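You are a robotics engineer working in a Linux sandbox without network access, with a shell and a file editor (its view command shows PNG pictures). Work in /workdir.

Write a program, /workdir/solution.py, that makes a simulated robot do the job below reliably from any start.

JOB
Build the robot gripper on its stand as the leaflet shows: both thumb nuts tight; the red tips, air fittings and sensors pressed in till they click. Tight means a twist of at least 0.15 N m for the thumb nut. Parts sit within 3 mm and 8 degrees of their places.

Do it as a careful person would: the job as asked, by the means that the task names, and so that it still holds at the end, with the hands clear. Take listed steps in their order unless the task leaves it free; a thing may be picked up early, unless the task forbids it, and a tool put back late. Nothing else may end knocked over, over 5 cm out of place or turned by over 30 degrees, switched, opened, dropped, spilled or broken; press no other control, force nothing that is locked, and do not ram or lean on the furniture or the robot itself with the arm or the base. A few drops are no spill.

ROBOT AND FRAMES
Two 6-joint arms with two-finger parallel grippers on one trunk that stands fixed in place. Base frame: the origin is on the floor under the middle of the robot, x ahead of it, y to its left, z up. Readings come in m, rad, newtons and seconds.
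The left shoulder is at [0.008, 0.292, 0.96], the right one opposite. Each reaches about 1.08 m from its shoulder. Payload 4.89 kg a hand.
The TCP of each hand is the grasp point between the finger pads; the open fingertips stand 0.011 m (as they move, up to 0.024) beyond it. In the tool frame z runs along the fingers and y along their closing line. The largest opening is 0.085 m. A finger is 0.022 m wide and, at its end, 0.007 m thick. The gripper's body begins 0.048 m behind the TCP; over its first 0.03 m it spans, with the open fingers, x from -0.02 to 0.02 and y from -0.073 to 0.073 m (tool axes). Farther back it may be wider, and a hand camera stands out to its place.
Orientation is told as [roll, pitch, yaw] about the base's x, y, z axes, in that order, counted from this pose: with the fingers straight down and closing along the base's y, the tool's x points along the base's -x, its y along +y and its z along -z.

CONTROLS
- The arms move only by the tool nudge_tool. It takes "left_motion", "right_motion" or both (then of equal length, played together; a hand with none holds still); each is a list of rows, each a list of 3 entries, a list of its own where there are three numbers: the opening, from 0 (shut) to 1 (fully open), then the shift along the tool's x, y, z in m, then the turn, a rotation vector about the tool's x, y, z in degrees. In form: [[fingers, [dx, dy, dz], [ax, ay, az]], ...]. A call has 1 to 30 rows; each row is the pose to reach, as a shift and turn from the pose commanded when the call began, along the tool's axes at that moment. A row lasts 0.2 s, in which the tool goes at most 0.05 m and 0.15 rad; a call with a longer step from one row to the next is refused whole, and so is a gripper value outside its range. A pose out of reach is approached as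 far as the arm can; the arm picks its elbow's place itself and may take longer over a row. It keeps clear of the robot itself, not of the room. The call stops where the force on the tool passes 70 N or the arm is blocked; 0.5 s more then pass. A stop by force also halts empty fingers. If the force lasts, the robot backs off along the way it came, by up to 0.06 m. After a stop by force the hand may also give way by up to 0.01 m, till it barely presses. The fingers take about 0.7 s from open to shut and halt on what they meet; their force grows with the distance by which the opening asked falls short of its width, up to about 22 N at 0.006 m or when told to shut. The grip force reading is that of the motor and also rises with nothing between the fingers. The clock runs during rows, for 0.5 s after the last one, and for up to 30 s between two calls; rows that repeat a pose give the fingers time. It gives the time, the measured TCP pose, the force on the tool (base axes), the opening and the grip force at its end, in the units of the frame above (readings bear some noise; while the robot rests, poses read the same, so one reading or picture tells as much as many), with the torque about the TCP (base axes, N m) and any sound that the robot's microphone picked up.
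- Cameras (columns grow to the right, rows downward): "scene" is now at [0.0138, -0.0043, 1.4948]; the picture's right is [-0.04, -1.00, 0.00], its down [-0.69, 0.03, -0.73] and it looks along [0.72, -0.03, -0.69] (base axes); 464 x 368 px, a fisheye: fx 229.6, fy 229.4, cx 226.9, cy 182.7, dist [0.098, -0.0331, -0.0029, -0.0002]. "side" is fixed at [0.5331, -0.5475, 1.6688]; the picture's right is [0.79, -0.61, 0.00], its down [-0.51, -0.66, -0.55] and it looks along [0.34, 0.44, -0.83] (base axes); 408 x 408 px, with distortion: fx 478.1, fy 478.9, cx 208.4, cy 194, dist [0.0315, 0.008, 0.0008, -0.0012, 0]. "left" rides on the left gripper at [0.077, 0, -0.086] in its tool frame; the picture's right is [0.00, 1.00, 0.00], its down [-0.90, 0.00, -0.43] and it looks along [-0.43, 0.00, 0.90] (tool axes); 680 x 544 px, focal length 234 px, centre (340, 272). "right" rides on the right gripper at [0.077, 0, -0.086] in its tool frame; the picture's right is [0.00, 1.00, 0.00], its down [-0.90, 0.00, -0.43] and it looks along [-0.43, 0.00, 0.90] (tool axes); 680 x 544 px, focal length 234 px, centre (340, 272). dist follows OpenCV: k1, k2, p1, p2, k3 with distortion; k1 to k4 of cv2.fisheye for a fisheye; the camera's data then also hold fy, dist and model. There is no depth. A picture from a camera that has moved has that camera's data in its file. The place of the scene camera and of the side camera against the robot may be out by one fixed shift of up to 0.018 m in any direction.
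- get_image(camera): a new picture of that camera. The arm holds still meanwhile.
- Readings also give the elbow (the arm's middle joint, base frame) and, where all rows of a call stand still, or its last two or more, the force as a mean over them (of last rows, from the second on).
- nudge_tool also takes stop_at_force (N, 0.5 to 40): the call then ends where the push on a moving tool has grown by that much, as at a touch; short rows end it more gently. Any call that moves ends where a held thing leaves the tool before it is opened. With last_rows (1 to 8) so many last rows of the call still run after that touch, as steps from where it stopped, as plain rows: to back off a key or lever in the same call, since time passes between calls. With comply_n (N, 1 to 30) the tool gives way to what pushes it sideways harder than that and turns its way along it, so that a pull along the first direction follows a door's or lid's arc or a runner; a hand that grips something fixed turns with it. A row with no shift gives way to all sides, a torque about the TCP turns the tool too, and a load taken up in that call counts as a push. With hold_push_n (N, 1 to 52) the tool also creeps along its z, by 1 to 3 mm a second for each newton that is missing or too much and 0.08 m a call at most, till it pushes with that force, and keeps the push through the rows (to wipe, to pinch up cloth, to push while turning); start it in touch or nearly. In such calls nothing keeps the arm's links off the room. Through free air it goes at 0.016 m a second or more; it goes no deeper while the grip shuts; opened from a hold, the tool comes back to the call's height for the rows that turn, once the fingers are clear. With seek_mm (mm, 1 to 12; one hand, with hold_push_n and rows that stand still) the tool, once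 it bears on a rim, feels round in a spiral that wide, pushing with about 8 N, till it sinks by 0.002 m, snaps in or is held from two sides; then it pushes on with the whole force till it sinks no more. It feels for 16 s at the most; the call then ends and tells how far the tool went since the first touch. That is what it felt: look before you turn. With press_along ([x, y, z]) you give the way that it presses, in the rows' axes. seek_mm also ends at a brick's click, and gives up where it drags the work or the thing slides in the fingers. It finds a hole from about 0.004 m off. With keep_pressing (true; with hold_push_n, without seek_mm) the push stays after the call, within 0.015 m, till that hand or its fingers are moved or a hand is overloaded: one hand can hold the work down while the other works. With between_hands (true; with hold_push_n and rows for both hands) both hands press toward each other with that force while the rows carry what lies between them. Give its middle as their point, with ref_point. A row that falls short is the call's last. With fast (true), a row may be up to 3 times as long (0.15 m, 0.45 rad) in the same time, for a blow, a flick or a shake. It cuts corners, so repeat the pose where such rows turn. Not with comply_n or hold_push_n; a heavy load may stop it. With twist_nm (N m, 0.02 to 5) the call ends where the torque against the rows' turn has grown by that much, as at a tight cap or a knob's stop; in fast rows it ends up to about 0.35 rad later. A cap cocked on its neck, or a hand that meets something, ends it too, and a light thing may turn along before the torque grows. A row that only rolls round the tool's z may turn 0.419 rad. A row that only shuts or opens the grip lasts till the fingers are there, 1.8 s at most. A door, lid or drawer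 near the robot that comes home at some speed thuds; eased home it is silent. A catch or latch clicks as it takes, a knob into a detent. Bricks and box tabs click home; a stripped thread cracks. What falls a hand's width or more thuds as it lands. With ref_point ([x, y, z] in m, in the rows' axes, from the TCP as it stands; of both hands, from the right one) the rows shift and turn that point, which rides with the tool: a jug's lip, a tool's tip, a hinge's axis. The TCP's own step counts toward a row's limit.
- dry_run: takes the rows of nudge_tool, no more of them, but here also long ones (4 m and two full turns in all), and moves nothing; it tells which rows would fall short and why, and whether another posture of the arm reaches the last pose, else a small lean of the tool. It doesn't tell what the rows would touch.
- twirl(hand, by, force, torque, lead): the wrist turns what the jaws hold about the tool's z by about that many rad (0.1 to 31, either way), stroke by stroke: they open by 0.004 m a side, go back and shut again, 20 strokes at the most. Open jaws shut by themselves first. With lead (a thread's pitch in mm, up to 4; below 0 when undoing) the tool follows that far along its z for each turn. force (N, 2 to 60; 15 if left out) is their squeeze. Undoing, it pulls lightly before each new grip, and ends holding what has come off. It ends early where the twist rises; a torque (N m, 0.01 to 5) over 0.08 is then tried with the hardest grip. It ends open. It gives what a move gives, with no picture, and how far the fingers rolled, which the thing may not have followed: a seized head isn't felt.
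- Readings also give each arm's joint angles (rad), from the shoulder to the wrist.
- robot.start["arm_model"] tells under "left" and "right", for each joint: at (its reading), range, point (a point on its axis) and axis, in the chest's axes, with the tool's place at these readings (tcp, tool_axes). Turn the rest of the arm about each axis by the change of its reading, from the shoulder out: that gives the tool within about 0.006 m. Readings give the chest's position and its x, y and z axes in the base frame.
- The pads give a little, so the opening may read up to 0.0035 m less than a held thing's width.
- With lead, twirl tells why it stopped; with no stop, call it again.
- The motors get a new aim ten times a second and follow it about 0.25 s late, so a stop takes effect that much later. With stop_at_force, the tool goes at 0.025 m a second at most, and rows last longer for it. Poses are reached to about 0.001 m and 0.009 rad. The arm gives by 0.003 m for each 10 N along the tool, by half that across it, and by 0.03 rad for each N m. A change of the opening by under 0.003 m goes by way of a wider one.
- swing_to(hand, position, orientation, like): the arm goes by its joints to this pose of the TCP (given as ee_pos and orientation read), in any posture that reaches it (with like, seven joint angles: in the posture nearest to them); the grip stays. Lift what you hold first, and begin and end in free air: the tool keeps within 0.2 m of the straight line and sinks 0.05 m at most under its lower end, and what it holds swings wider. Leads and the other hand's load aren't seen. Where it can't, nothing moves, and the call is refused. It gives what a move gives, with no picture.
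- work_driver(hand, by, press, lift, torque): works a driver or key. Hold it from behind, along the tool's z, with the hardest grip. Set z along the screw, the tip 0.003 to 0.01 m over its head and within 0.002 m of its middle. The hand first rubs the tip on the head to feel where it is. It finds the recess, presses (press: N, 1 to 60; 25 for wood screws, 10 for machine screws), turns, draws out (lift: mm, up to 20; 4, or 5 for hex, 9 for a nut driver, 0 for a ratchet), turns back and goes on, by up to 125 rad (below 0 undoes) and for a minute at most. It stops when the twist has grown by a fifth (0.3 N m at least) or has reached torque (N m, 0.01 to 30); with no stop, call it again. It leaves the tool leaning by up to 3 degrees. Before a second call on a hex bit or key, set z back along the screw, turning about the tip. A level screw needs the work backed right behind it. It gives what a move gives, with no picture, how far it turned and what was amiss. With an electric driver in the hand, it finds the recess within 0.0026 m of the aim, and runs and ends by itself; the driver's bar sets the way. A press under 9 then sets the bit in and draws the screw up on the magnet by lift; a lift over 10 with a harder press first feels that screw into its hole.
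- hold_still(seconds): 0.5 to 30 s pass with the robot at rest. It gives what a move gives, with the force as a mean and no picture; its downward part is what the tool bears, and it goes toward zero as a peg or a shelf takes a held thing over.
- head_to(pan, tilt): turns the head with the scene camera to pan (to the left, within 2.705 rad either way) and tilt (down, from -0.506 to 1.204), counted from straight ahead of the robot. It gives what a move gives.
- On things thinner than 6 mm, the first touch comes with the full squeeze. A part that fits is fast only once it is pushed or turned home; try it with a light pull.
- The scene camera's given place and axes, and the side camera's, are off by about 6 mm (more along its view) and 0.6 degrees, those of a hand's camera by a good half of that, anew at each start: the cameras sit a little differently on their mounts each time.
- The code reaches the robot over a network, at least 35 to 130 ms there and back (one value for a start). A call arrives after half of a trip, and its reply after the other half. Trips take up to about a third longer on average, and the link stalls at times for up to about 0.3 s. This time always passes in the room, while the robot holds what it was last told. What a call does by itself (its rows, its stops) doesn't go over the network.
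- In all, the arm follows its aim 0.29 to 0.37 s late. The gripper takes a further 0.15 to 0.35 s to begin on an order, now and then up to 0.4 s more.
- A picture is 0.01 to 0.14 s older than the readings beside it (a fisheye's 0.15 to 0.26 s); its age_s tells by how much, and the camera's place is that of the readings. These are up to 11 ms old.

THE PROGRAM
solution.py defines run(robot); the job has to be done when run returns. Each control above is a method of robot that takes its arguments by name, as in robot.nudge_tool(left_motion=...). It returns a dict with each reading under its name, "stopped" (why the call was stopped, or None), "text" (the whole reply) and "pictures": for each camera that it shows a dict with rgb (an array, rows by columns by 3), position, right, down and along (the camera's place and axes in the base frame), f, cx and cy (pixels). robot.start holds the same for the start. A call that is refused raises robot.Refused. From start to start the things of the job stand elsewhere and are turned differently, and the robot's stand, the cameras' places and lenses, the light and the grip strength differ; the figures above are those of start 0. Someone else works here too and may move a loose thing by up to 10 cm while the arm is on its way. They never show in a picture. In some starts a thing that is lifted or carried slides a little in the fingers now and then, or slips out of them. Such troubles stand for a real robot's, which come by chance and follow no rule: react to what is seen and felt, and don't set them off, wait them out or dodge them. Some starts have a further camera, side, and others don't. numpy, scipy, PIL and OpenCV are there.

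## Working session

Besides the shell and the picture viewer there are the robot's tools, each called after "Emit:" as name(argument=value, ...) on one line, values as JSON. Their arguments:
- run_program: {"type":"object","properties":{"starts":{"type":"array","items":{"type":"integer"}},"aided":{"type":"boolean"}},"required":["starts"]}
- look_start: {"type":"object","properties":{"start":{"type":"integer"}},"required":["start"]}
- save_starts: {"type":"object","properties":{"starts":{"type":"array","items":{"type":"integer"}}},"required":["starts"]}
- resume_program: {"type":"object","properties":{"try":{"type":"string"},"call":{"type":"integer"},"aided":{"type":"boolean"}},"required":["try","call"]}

Start 0 reads:
t: 0.0
left_ee_pos: [0.5554, 0.0756, 1.0703]
left_orientation: [0.0, 0.0, 0.0]
left_wrist_force: [-0.3, -0.4, -0.8]
left_wrist_torque: [0.01, -0.02, 0.0]
left_width: 0.085
left_grip_force: 0.0
left_joint angles: [0.384, 0.239, 0.0, 1.487, 1.726, 1.571, 0.384]
left_elbow: [0.1522, 0.3774, 1.3714]
right_ee_pos: [0.469, -0.3062, 1.1227]
right_orientation: [0.0, 0.0, 0.0]
right_wrist_force: [-0.3, 0.0, -0.3]
right_wrist_torque: [-0.01, 0.04, 0.0]
right_width: 0.0853
right_grip_force: 0.1
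right_joint angles: [-0.051, -0.211, 0.0, 1.81, 1.599, 1.571, -0.051]
right_elbow: [-0.0253, -0.4109, 1.3766]
chest position: [0.0002, -0.0001, 0.96]
chest axes: [[1.0, 0.0, 0.0], [0.0, 1.0, 0.0], [0.0, 0.0, 1.0]]
head pan, tilt: [-0.044, 0.759]
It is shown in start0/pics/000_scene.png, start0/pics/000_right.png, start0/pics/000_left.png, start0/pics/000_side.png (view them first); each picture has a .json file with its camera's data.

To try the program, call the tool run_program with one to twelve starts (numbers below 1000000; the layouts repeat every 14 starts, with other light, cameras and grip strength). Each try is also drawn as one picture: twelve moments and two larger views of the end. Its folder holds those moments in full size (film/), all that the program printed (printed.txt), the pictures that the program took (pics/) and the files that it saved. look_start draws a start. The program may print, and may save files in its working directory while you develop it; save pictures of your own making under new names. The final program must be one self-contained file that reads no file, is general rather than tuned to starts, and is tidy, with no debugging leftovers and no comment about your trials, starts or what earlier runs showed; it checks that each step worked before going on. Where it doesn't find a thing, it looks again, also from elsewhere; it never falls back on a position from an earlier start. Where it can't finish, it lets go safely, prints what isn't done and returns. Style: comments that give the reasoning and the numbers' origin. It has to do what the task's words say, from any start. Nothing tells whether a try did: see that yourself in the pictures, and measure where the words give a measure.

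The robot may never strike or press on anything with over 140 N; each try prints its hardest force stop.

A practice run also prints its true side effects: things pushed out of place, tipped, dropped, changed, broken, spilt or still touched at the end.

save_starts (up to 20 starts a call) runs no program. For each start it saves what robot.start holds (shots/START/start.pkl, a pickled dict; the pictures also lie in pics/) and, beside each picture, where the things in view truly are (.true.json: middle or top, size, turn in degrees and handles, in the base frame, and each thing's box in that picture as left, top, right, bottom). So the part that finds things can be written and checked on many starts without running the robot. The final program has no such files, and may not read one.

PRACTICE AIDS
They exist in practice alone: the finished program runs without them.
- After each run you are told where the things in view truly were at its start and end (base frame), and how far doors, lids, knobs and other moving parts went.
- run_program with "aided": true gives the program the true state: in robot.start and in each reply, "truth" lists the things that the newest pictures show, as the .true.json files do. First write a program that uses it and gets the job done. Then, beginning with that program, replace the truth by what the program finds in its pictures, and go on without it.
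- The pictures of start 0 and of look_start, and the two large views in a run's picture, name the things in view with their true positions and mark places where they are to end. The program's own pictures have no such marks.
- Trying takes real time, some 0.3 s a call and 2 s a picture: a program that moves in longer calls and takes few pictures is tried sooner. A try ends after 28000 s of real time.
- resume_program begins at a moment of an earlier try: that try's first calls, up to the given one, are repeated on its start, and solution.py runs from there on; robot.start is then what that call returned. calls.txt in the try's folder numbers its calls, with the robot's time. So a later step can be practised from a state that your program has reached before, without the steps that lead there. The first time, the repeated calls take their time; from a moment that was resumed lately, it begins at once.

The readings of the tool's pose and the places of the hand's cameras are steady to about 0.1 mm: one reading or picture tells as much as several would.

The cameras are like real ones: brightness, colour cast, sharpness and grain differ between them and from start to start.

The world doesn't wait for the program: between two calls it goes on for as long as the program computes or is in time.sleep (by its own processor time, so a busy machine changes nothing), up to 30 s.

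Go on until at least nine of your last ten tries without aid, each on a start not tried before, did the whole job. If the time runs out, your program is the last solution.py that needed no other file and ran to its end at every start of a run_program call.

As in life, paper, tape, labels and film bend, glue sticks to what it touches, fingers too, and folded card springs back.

```bash
cd /workdir; ls -laR . | head -60; for f in start0/pics/*.json; do echo $f; cat $f; echo; done; nproc; free -g; python3 -c "import cv2, numpy, scipy; print(cv2.__version__, numpy.__version__, scipy.__version__)"
```

```text
.:
total 16
drwxr-xr-x  4 agent agent 4096 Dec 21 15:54 .
drwxr-xr-x 22 root  root  4096 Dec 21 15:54 ..
drwxr-xr-x  2 agent agent 4096 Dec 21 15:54 pics
drwxr-xr-x  3 agent agent 4096 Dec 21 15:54 start0

./pics:
total 8
drwxr-xr-x 2 agent agent 4096 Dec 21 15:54 .
drwxr-xr-x 4 agent agent 4096 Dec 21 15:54 ..

./start0:
total 12
drwxr-xr-x 3 agent agent 4096 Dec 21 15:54 .
drwxr-xr-x 4 agent agent 4096 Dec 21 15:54 ..
drwxr-xr-x 2 agent agent 4096 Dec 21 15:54 pics

./start0/pics:
total 1376
drwxr-xr-x 2 agent agent   4096 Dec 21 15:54 .
drwxr-xr-x 3 agent agent   4096 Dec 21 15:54 ..
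-rw-r--r-- 1 agent agent    194 Jan  1  1970 000_left.json
-rw-r--r-- 1 agent agent 443880 Jan  1  1970 000_left.png
-rw-r--r-- 1 agent agent    196 Jan  1  1970 000_right.json
-rw-r--r-- 1 agent agent 450717 Jan  1  1970 000_right.png
-rw-r--r-- 1 agent agent    275 Jan  1  1970 000_scene.json
-rw-r--r-- 1 agent agent 221042 Jan  1  1970 000_scene.png
-rw-r--r-- 1 agent agent    276 Jan  1  1970 000_side.json
-rw-r--r-- 1 agent agent 258315 Jan  1  1970 000_side.png
start0/pics/000_left.json
{"position": [0.4786, 0.076, 1.1564], "right": [0.001, 1.0, -0.0024], "down": [0.9023, 0.0001, 0.4311], "along": [0.4311, -0.0026, -0.9023], "f": 234.2, "cx": 340.0, "cy": 272.0, "age_s": 0.042}
start0/pics/000_right.json
{"position": [0.392, -0.3068, 1.2092], "right": [0.001, 1.0, -0.0015], "down": [0.9021, -0.0002, 0.4316], "along": [0.4316, -0.0017, -0.9021], "f": 234.2, "cx": 340.0, "cy": 272.0, "age_s": 0.026}
start0/pics/000_scene.json
{"position": [0.0138, -0.0043, 1.4948], "right": [-0.0428, -0.9991, 0.0], "down": [-0.6874, 0.0294, -0.7256], "along": [0.725, -0.031, -0.6881], "f": 229.6, "cx": 226.9, "cy": 182.7, "fy": 229.4, "dist": [0.098, -0.0331, -0.0029, -0.0002], "model": "fisheye", "age_s": 0.222}
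start0/pics/000_side.json
{"position": [0.5331, -0.5475, 1.6688], "right": [0.7946, -0.6072, 0.0], "down": [-0.5052, -0.6612, -0.5546], "along": [0.3367, 0.4407, -0.8321], "f": 478.1, "cx": 208.4, "cy": 194.0, "fy": 478.9, "dist": [0.0315, 0.008, 0.0008, -0.0012, 0], "model": "radial", "age_s": 0.068}
2
               total        used        free      shared  buff/cache   available
Mem:               3           0           3           0           0           3
Swap:              0           0           0
4.12.0 2.3.5 1.16.1
```

View /workdir/start0/pics/000_scene.png

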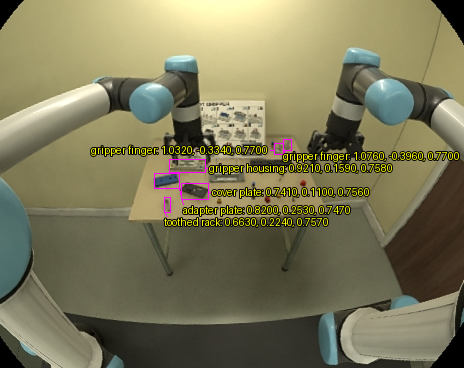

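View /workdir/start0/pics/000_right.png

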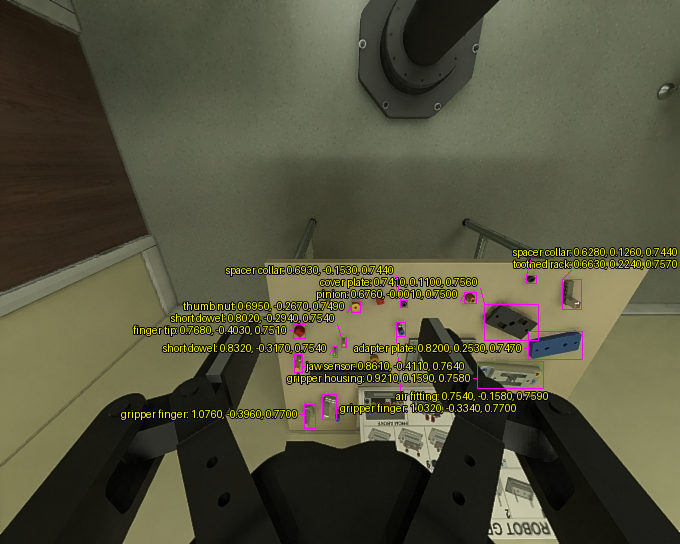

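View /workdir/start0/pics/000_left.png

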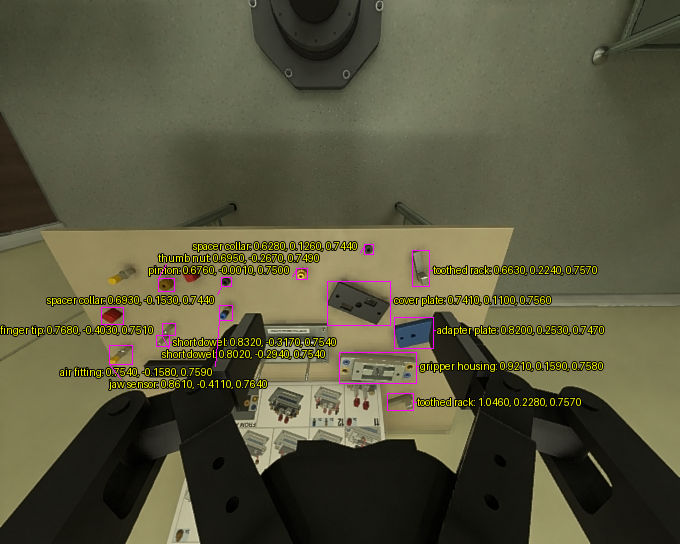

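View /workdir/start0/pics/000_side.png

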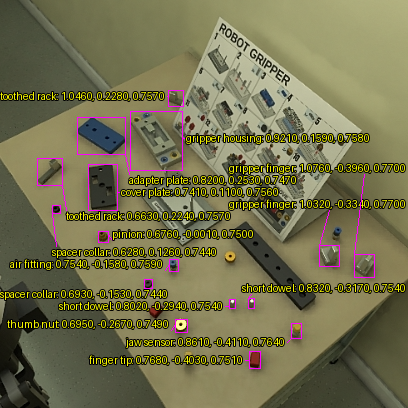

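Emit:
save_starts(starts=[0,1,2,3,4,5,6,7,8,9,10,11,12,13])

```text
shots/0: start.pkl, pics/000_scene.true.json, pics/000_right.true.json, pics/000_left.true.json, pics/000_side.true.json
shots/1: start.pkl, pics/000_scene.true.json, pics/000_right.true.json, pics/000_left.true.json, pics/000_side.true.json
shots/2: start.pkl, pics/000_scene.true.json, pics/000_right.true.json, pics/000_left.true.json, pics/000_side.true.json
shots/3: start.pkl, pics/000_scene.true.json, pics/000_right.true.json, pics/000_left.true.json, pics/000_side.true.json
shots/4: start.pkl, pics/000_scene.true.json, pics/000_right.true.json, pics/000_left.true.json, pics/000_side.true.json
shots/5: start.pkl, pics/000_scene.true.json, pics/000_right.true.json, pics/000_left.true.json, pics/000_side.true.json
shots/6: start.pkl, pics/000_scene.true.json, pics/000_right.true.json, pics/000_left.true.json, pics/000_side.true.json
shots/7: start.pkl, pics/000_scene.true.json, pics/000_right.true.json, pics/000_left.true.json, pics/000_side.true.json
shots/8: start.pkl, pics/000_scene.true.json, pics/000_right.true.json, pics/000_left.true.json, pics/000_side.true.json
shots/9: start.pkl, pics/000_scene.true.json, pics/000_right.true.json, pics/000_left.true.json, pics/000_side.true.json
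shots/10: start.pkl, pics/000_scene.true.json, pics/000_right.true.json, pics/000_left.true.json, pics/000_side.true.json
shots/11: start.pkl, pics/000_scene.true.json, pics/000_right.true.json, pics/000_left.true.json, pics/000_side.true.json
shots/12: start.pkl, pics/000_scene.true.json, pics/000_right.true.json, pics/000_left.true.json, pics/000_side.true.json
shots/13: start.pkl, pics/000_scene.true.json, pics/000_right.true.json, pics/000_left.true.json, pics/000_side.true.json
```

Emit:
look_start(start=1)

```text
t: 0.0
left_ee_pos: [0.675, 0.3512, 1.0504]
left_orientation: [0.0, 0.0, 0.0]
left_wrist_force: [-0.1, -0.4, -0.9]
left_wrist_torque: [0.02, 0.03, -0.01]
left_width: 0.0853
left_grip_force: 0.0
left_joint angles: [-0.106, 0.284, 0.0, 1.48, 1.765, 1.571, -0.106]
left_elbow: [0.1764, 0.4238, 1.3696]
right_ee_pos: [0.5352, -0.2643, 1.121]
right_orientation: [0.0, 0.0, 0.0]
right_wrist_force: [0.2, 0.0, -0.3]
right_wrist_torque: [-0.02, -0.01, -0.05]
right_width: 0.0852
right_grip_force: 0.0
right_joint angles: [0.045, -0.023, 0.0, 1.649, 1.627, 1.571, 0.045]
right_elbow: [0.0512, -0.4143, 1.3849]
chest position: [0.0, 0.0001, 0.9601]
chest axes: [[1.0, 0.0, 0.0], [0.0, 1.0, 0.0], [0.0, 0.0, 1.0]]
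head pan, tilt: [0.07, 0.75]
pictures: runs/002_start1/pics/000_scene.png, runs/002_start1/pics/000_right.png, runs/002_start1/pics/000_left.png, runs/002_start1/pics/000_side.png
```

```bash
cd /workdir; ls shots/0 shots/0/pics; for f in shots/0/pics/*.true.json; do echo $f; cat $f; echo; done; python3 -c "
import pickle
d=pickle.load(open('shots/0/start.pkl','rb'))
for k,v in d.items():
    if k!='pictures': print(k, v)
    else:
        for c,p in v.items(): print(c, {a:(b if a!='rgb' else b.shape) for a,b in p.items()})
"
```

```text
shots/0:
pics
start.pkl

shots/0/pics:
000_left.json
000_left.png
000_left.true.json
000_right.json
000_right.png
000_right.true.json
000_scene.json
000_scene.png
000_scene.true.json
000_side.json
000_side.png
000_side.true.json
shots/0/pics/000_left.true.json
{"time_s": 0.0, "things": [{"name": "adapter plate", "centre": [0.82, 0.253, 0.747], "size": [0.116, 0.056, 0.014], "yaw": -74.0, "tilt": 0, "foot_top_z": [0.74, 0.754], "box": [394, 317, 433, 348]}, {"name": "gripper housing", "centre": [0.921, 0.159, 0.758], "size": [0.176, 0.056, 0.036], "yaw": -96.0, "tilt": 0, "foot_top_z": [0.74, 0.776], "box": [339, 352, 416, 383]}, {"name": "pinion", "centre": [0.676, -0.001, 0.75], "size": [0.017, 0.017, 0.02], "yaw": -23.0, "tilt": 0, "foot_top_z": [0.74, 0.76], "box": [296, 268, 307, 279]}, {"name": "cover plate", "centre": [0.741, 0.11, 0.756], "size": [0.116, 0.056, 0.008], "yaw": -117.0, "tilt": 0, "foot_top_z": [0.752, 0.76], "box": [327, 281, 390, 325]}, {"name": "short dowel", "centre": [0.832, -0.317, 0.754], "size": [0.01, 0.01, 0.028], "yaw": -128.0, "tilt": 0, "foot_top_z": [0.74, 0.768], "box": [156, 335, 169, 346]}, {"name": "toothed rack", "centre": [0.663, 0.224, 0.757], "size": [0.064, 0.013, 0.034], "yaw": 18.0, "tilt":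 0, "foot_top_z": [0.74, 0.774], "box": [412, 250, 429, 286]}, {"name": "spacer collar", "centre": [0.628, 0.126, 0.744], "size": [0.016, 0.016, 0.009], "yaw": -130.0, "tilt": 0, "foot_top_z": [0.74, 0.749], "box": [364, 244, 373, 254]}, {"name": "gripper finger", "centre": [1.032, -0.334, 0.77], "size": [0.024, 0.034, 0.06], "yaw": -23.0, "tilt": 0, "foot_top_z": [0.74, 0.8]}, {"name": "short dowel", "centre": [0.802, -0.294, 0.754], "size": [0.01, 0.01, 0.028], "yaw": -35.0, "tilt": 0, "foot_top_z": [0.74, 0.768], "box": [162, 323, 175, 335]}, {"name": "toothed rack", "centre": [1.046, 0.228, 0.757], "size": [0.064, 0.013, 0.034], "yaw": 116.0, "tilt": 0, "foot_top_z": [0.74, 0.774], "box": [387, 393, 413, 410]}, {"name": "spacer collar", "centre": [0.693, -0.153, 0.744], "size": [0.016, 0.016, 0.009], "yaw": -48.0, "tilt": 0, "foot_top_z": [0.74, 0.749], "box": [221, 277, 231, 286]}, {"name": "gripper finger", "centre": [1.076, -0.396, 0.77], "size": [0.024, 0.034, 0.06], "yaw": -78.0, "tilt": 0, "foot_top_z": [0.74, 0.8]}, {"name": "thumb nut", "centre": [0.695, -0.267, 0.749], "size": [0.021, 0.021, 0.018], "yaw": 68.0, "tilt": 0, "foot_top_z": [0.74, 0.758], "box": [158, 278, 174, 291]}, {"name": "finger tip", "centre": [0.768, -0.403, 0.751], "size": [0.017, 0.023, 0.022], "yaw": 134.0, "tilt": 0, "foot_top_z": [0.74, 0.762], "box": [101, 307, 123, 324]}, {"name": "air fitting", "centre": [0.754, -0.158, 0.759], "size": [0.016, 0.016, 0.038], "yaw": 172.0, "tilt": 0, "foot_top_z": [0.74, 0.778], "box": [219, 305, 232, 320]}, {"name": "jaw sensor", "centre": [0.861, -0.411, 0.764], "size": [0.018, 0.018, 0.048], "yaw": -87.0, "tilt": 0, "foot_top_z": [0.74, 0.788], "box": [109, 345, 132, 364]}]}
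shots/0/pics/000_right.true.json
{"time_s": 0.0, "things": [{"name": "adapter plate", "centre": [0.82, 0.253, 0.747], "size": [0.116, 0.056, 0.014], "yaw": -74.0, "tilt": 0, "foot_top_z": [0.74, 0.754], "box": [528, 331, 582, 359]}, {"name": "gripper housing", "centre": [0.921, 0.159, 0.758], "size": [0.176, 0.056, 0.036], "yaw": -96.0, "tilt": 0, "foot_top_z": [0.74, 0.776], "box": [477, 361, 543, 388]}, {"name": "pinion", "centre": [0.676, -0.001, 0.75], "size": [0.017, 0.017, 0.02], "yaw": -23.0, "tilt": 0, "foot_top_z": [0.74, 0.76], "box": [464, 292, 476, 303]}, {"name": "cover plate", "centre": [0.741, 0.11, 0.756], "size": [0.116, 0.056, 0.008], "yaw": -117.0, "tilt": 0, "foot_top_z": [0.752, 0.76], "box": [484, 304, 538, 340]}, {"name": "short dowel", "centre": [0.832, -0.317, 0.754], "size": [0.01, 0.01, 0.028], "yaw": -128.0, "tilt": 0, "foot_top_z": [0.74, 0.768], "box": [333, 346, 337, 357]}, {"name": "toothed rack", "centre": [0.663, 0.224, 0.757], "size": [0.064, 0.013, 0.034], "yaw": 18.0, "tilt": 0, "foot_top_z": [0.74, 0.774], "box": [562, 279, 581, 309]}, {"name": "spacer collar", "centre": [0.628, 0.126, 0.744], "size": [0.016, 0.016, 0.009], "yaw": -130.0, "tilt": 0, "foot_top_z": [0.74, 0.749], "box": [526, 275, 536, 283]}, {"name": "gripper finger", "centre": [1.032, -0.334, 0.77], "size": [0.024, 0.034, 0.06], "yaw": -23.0, "tilt": 0, "foot_top_z": [0.74, 0.8], "box": [322, 394, 336, 419]}, {"name": "short dowel", "centre": [0.802, -0.294, 0.754], "size": [0.01, 0.01, 0.028], "yaw": -35.0, "tilt": 0, "foot_top_z": [0.74, 0.768], "box": [341, 337, 346, 347]}, {"name": "toothed rack", "centre": [1.046, 0.228, 0.757], "size": [0.064, 0.013, 0.034], "yaw": 116.0, "tilt": 0, "foot_top_z": [0.74, 0.774]}, {"name": "spacer collar", "centre": [0.693, -0.153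, 0.744], "size": [0.016, 0.016, 0.009], "yaw": -48.0, "tilt": 0, "foot_top_z": [0.74, 0.749], "box": [400, 300, 407, 307]}, {"name": "gripper finger", "centre": [1.076, -0.396, 0.77], "size": [0.024, 0.034, 0.06], "yaw": -78.0, "tilt": 0, "foot_top_z": [0.74, 0.8], "box": [304, 404, 315, 428]}, {"name": "thumb nut", "centre": [0.695, -0.267, 0.749], "size": [0.021, 0.021, 0.018], "yaw": 68.0, "tilt": 0, "foot_top_z": [0.74, 0.758], "box": [351, 301, 360, 312]}, {"name": "finger tip", "centre": [0.768, -0.403, 0.751], "size": [0.017, 0.023, 0.022], "yaw": 134.0, "tilt": 0, "foot_top_z": [0.74, 0.762], "box": [293, 324, 305, 338]}, {"name": "air fitting", "centre": [0.754, -0.158, 0.759], "size": [0.016, 0.016, 0.038], "yaw": 172.0, "tilt": 0, "foot_top_z": [0.74, 0.778], "box": [396, 322, 405, 336]}, {"name": "jaw sensor", "centre": [0.861, -0.411, 0.764], "size": [0.018, 0.018, 0.048], "yaw": -87.0, "tilt": 0, "foot_top_z": [0.74, 0.788], "box": [294, 354, 302, 372]}]}
shots/0/pics/000_scene.true.json
{"time_s": 0.0, "things": [{"name": "adapter plate", "centre": [0.82, 0.253, 0.747], "size": [0.116, 0.056, 0.014], "yaw": -74.0, "tilt": 0, "foot_top_z": [0.74, 0.754], "box": [154, 173, 179, 188]}, {"name": "gripper housing", "centre": [0.921, 0.159, 0.758], "size": [0.176, 0.056, 0.036], "yaw": -96.0, "tilt": 0, "foot_top_z": [0.74, 0.776], "box": [169, 159, 205, 172]}, {"name": "pinion", "centre": [0.676, -0.001, 0.75], "size": [0.017, 0.017, 0.02], "yaw": -23.0, "tilt": 0, "foot_top_z": [0.74, 0.76]}, {"name": "cover plate", "centre": [0.741, 0.11, 0.756], "size": [0.116, 0.056, 0.008], "yaw": -117.0, "tilt": 0, "foot_top_z": [0.752, 0.76], "box": [181, 183, 208, 199]}, {"name": "short dowel", "centre": [0.832, -0.317, 0.754], "size": [0.01, 0.01, 0.028], "yaw": -128.0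, "tilt": 0, "foot_top_z": [0.74, 0.768]}, {"name": "toothed rack", "centre": [0.663, 0.224, 0.757], "size": [0.064, 0.013, 0.034], "yaw": 18.0, "tilt": 0, "foot_top_z": [0.74, 0.774], "box": [164, 197, 170, 212]}, {"name": "spacer collar", "centre": [0.628, 0.126, 0.744], "size": [0.016, 0.016, 0.009], "yaw": -130.0, "tilt": 0, "foot_top_z": [0.74, 0.749]}, {"name": "gripper finger", "centre": [1.032, -0.334, 0.77], "size": [0.024, 0.034, 0.06], "yaw": -23.0, "tilt": 0, "foot_top_z": [0.74, 0.8], "box": [274, 143, 283, 154]}, {"name": "short dowel", "centre": [0.802, -0.294, 0.754], "size": [0.01, 0.01, 0.028], "yaw": -35.0, "tilt": 0, "foot_top_z": [0.74, 0.768]}, {"name": "toothed rack", "centre": [1.046, 0.228, 0.757], "size": [0.064, 0.013, 0.034], "yaw": 116.0, "tilt": 0, "foot_top_z": [0.74, 0.774]}, {"name": "spacer collar", "centre": [0.693, -0.153, 0.744], "size": [0.016, 0.016, 0.009], "yaw": -48.0, "tilt": 0, "foot_top_z": [0.74, 0.749]}, {"name": "gripper finger", "centre": [1.076, -0.396, 0.77], "size": [0.024, 0.034, 0.06], "yaw": -78.0, "tilt": 0, "foot_top_z": [0.74, 0.8], "box": [283, 139, 291, 150]}, {"name": "thumb nut", "centre": [0.695, -0.267, 0.749], "size": [0.021, 0.021, 0.018], "yaw": 68.0, "tilt": 0, "foot_top_z": [0.74, 0.758]}, {"name": "finger tip", "centre": [0.768, -0.403, 0.751], "size": [0.017, 0.023, 0.022], "yaw": 134.0, "tilt": 0, "foot_top_z": [0.74, 0.762]}, {"name": "air fitting", "centre": [0.754, -0.158, 0.759], "size": [0.016, 0.016, 0.038], "yaw": 172.0, "tilt": 0, "foot_top_z": [0.74, 0.778]}, {"name": "jaw sensor", "centre": [0.861, -0.411, 0.764], "size": [0.018, 0.018, 0.048], "yaw": -87.0, "tilt": 0, "foot_top_z": [0.74, 0.788]}]}
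shots/0/pics/000_side.true.json
{"time_s": 0.0, "things": [{"name": "adapter plate", "centre": [0.82, 0.253, 0.747], "size": [0.116, 0.056, 0.014], "yaw": -74.0, "tilt": 0, "foot_top_z": [0.74, 0.754], "box": [77, 117, 125, 154]}, {"name": "gripper housing", "centre": [0.921, 0.159, 0.758], "size": [0.176, 0.056, 0.036], "yaw": -96.0, "tilt": 0, "foot_top_z": [0.74, 0.776], "box": [130, 111, 182, 170]}, {"name": "pinion", "centre": [0.676, -0.001, 0.75], "size": [0.017, 0.017, 0.02], "yaw": -23.0, "tilt": 0, "foot_top_z": [0.74, 0.76], "box": [98, 231, 108, 242]}, {"name": "cover plate", "centre": [0.741, 0.11, 0.756], "size": [0.116, 0.056, 0.008], "yaw": -117.0, "tilt": 0, "foot_top_z": [0.752, 0.76], "box": [88, 164, 117, 210]}, {"name": "short dowel", "centre": [0.832, -0.317, 0.754], "size": [0.01, 0.01, 0.028], "yaw": -128.0, "tilt": 0, "foot_top_z": [0.74, 0.768], "box": [248, 298, 254, 308]}, {"name": "toothed rack", "centre": [0.663, 0.224, 0.757], "size": [0.064, 0.013, 0.034], "yaw": 18.0, "tilt": 0, "foot_top_z": [0.74, 0.774], "box": [37, 158, 62, 185]}, {"name": "spacer collar", "centre": [0.628, 0.126, 0.744], "size": [0.016, 0.016, 0.009], "yaw": -130.0, "tilt": 0, "foot_top_z": [0.74, 0.749], "box": [52, 205, 60, 213]}, {"name": "gripper finger", "centre": [1.032, -0.334, 0.77], "size": [0.024, 0.034, 0.06], "yaw": -23.0, "tilt": 0, "foot_top_z": [0.74, 0.8], "box": [319, 245, 339, 266]}, {"name": "short dowel", "centre": [0.802, -0.294, 0.754], "size": [0.01, 0.01, 0.028], "yaw": -35.0, "tilt": 0, "foot_top_z": [0.74, 0.768], "box": [229, 299, 235, 308]}, {"name": "toothed rack", "centre": [1.046, 0.228, 0.757], "size": [0.064, 0.013, 0.034], "yaw": 116.0, "tilt": 0, "foot_top_z": [0.74, 0.774], "box": [168, 90, 183, 106]}, {"name": "spacer collar", "centre":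 [0.693, -0.153, 0.744], "size": [0.016, 0.016, 0.009], "yaw": -48.0, "tilt": 0, "foot_top_z": [0.74, 0.749], "box": [144, 279, 152, 288]}, {"name": "gripper finger", "centre": [1.076, -0.396, 0.77], "size": [0.024, 0.034, 0.06], "yaw": -78.0, "tilt": 0, "foot_top_z": [0.74, 0.8], "box": [354, 254, 374, 277]}, {"name": "thumb nut", "centre": [0.695, -0.267, 0.749], "size": [0.021, 0.021, 0.018], "yaw": 68.0, "tilt": 0, "foot_top_z": [0.74, 0.758], "box": [175, 319, 187, 332]}, {"name": "finger tip", "centre": [0.768, -0.403, 0.751], "size": [0.017, 0.023, 0.022], "yaw": 134.0, "tilt": 0, "foot_top_z": [0.74, 0.762], "box": [249, 351, 260, 368]}, {"name": "air fitting", "centre": [0.754, -0.158, 0.759], "size": [0.016, 0.016, 0.038], "yaw": 172.0, "tilt": 0, "foot_top_z": [0.74, 0.778], "box": [169, 259, 178, 271]}, {"name": "jaw sensor", "centre": [0.861, -0.411, 0.764], "size": [0.018, 0.018, 0.048], "yaw": -87.0, "tilt": 0, "foot_top_z": [0.74, 0.788], "box": [291, 323, 301, 338]}]}
stopped None
text t: 0.0
left_ee_pos: [0.5554, 0.0756, 1.0703]
left_orientation: [0.0, 0.0, 0.0]
left_wrist_force: [-0.3, -0.4, -0.8]
left_wrist_torque: [0.01, -0.02, 0.0]
left_width: 0.085
left_grip_force: 0.0
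left_joint angles: [0.384, 0.239, 0.0, 1.487, 1.726, 1.571, 0.384]
left_elbow: [0.1522, 0.3774, 1.3714]
right_ee_pos: [0.469, -0.3062, 1.1227]
right_orientation: [0.0, 0.0, 0.0]
right_wrist_force: [-0.3, 0.0, -0.3]
right_wrist_torque: [-0.01, 0.04, 0.0]
right_width: 0.0853
right_grip_force: 0.1
right_joint angles: [-0.051, -0.211, 0.0, 1.81, 1.599, 1.571, -0.051]
right_elbow: [-0.0253, -0.4109, 1.3766]
chest position: [0.0002, -0.0001, 0.96]
chest axes: [[1.0, 0.0, 0.0], [0.0, 1.0, 0.0], [0.0, 0.0, 1.0]]
head pan, tilt: [-0.044, 0.759]
t 0.0
left_ee_pos [0.5554, 0.0756, 1.0703]
left_orientation [0.0, 0.0, 0.0]
left_wrist_force [-0.3, -0.4, -0.8]
left_wrist_torque [0.01, -0.02, 0.0]
left_width 0.085
left_grip_force 0.0
left_joint angles [0.384, 0.239, 0.0, 1.487, 1.726, 1.571, 0.384]
left_elbow [0.1522, 0.3774, 1.3714]
right_ee_pos [0.469, -0.3062, 1.1227]
right_orientation [0.0, 0.0, 0.0]
right_wrist_force [-0.3, 0.0, -0.3]
right_wrist_torque [-0.01, 0.04, 0.0]
right_width 0.0853
right_grip_force 0.1
right_joint angles [-0.051, -0.211, 0.0, 1.81, 1.599, 1.571, -0.051]
right_elbow [-0.0253, -0.4109, 1.3766]
chest position [0.0002, -0.0001, 0.96]
chest axes [[1.0, 0.0, 0.0], [0.0, 1.0, 0.0], [0.0, 0.0, 1.0]]
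head pan, tilt [-0.044, 0.759]
scene {'position': array([ 0.0138, -0.0043,  1.4948]), 'right': array([-0.0428, -0.9991,  0.    ]), 'down': array([-0.6874,  0.0294, -0.7256]), 'along': array([ 0.725 , -0.031 , -0.6881]), 'f': 229.6, 'cx': 226.9, 'cy': 182.7, 'fy': 229.4, 'dist': array([ 0.098 , -0.0331, -0.0029, -0.0002]), 'model': 'fisheye', 'age_s': 0.222, 'rgb': (368, 464, 3)}
right {'position': array([ 0.392 , -0.3068,  1.2092]), 'right': array([ 0.001 ,  1.    , -0.0015]), 'down': array([ 9.021e-01, -2.000e-04,  4.316e-01]), 'along': array([ 0.4316, -0.0017, -0.9021]), 'f': 234.2, 'cx': 340.0, 'cy': 272.0, 'age_s': 0.026, 'rgb': (544, 680, 3)}
left {'position': array([0.4786, 0.076 , 1.1564]), 'right': array([ 0.001 ,  1.    , -0.0024]), 'down': array([9.023e-01, 1.000e-04, 4.311e-01]), 'along': array([ 0.4311, -0.0026, -0.9023]), 'f': 234.2, 'cx': 340.0, 'cy': 272.0, 'age_s': 0.042, 'rgb': (544, 680, 3)}
side {'position': array([ 0.5331, -0.5475,  1.6688]), 'right': array([ 0.7946, -0.6072,  0.    ]), 'down': array([-0.5052, -0.6612, -0.5546]), 'along': array([ 0.3367,  0.4407, -0.8321]), 'f': 478.1, 'cx': 208.4, 'cy': 194.0, 'fy': 478.9, 'dist': array([ 0.0315,  0.008 ,  0.0008, -0.0012,  0.    ]), 'model': 'radial', 'age_s': 0.068, 'rgb': (408, 408, 3)}
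arm_model {'left': {'at': [0.38327, 0.23946, 0.0, 1.4865, 1.72596, 1.57062, 0.38327], 'range': [[-2.96706, 2.96706], [-1.65806, 1.95477], [0.0, 0.0], [0.03491, 2.86234], [-1.15192, 4.76475], [-2.96706, 2.96706], [-3.05433, 3.05433]], 'point': [[0.06, 0.42, 0.0], [0.0084, 0.292, 0.0], [0.0084, 0.292, 0.0], [0.1509, 0.3758, 0.4129], [0.5101, 0.231, 0.3523], [0.4626, 0.1132, 0.3523], [0.5553, 0.0758, 0.2523]], 'axis': [[0.0, 0.0, -1.0], [0.374, 0.9274, 0.0], [0.0, 0.0, 0.0], [0.374, 0.9274, 0.0], [-0.374, -0.9274, 0.0], [0.9274, -0.374, 0.0], [0.0001, 0.0002, 1.0]], 'slides': [False, False, False, False, False, False, False], 'tcp': [0.5553, 0.0757, 0.1102], 'tool_axes': [[-1.0, 0.0, 0.0001], [0.0, 1.0, -0.0002], [-0.0001, -0.0002, -1.0]]}, 'right': {'at': [-0.05027, -0.21084, 0.0, 1.80938, 1.5989, 1.56992, -0.05009], 'range': [[-2.96706, 2.96706], [-1.65806, 1.95477], [0.0, 0.0], [0.03491, 2.86234], [-1.15192, 4.76475], [-2.96706, 2.96706], [-3.05433, 3.05433]], 'point': [[0.06, -0.42, 0.0], [0.0669, -0.2822, 0.0], [0.0669, -0.2822, 0.0], [-0.0284, -0.4085, 0.4156], [0.3629, -0.4282, 0.4047], [0.3693, -0.3014, 0.4047], [0.4692, -0.3063, 0.3048]], 'axis': [[0.0, 0.0, 1.0], [0.0502, 0.9987, 0.0], [0.0, 0.0, 0.0], [0.0502, 0.9987, 0.0], [-0.0502, -0.9987, 0.0], [-0.9987, 0.0502, -0.0004], [0.0004, 0.0008, -1.0]], 'slides': [False, False, False, False, False, False, False], 'tcp': [0.4693, -0.3062, 0.1627], 'tool_axes': [[-1.0, 0.0002, -0.0004], [0.0002, 1.0, 0.0008], [0.0004, 0.0008, -1.0]]}}
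```

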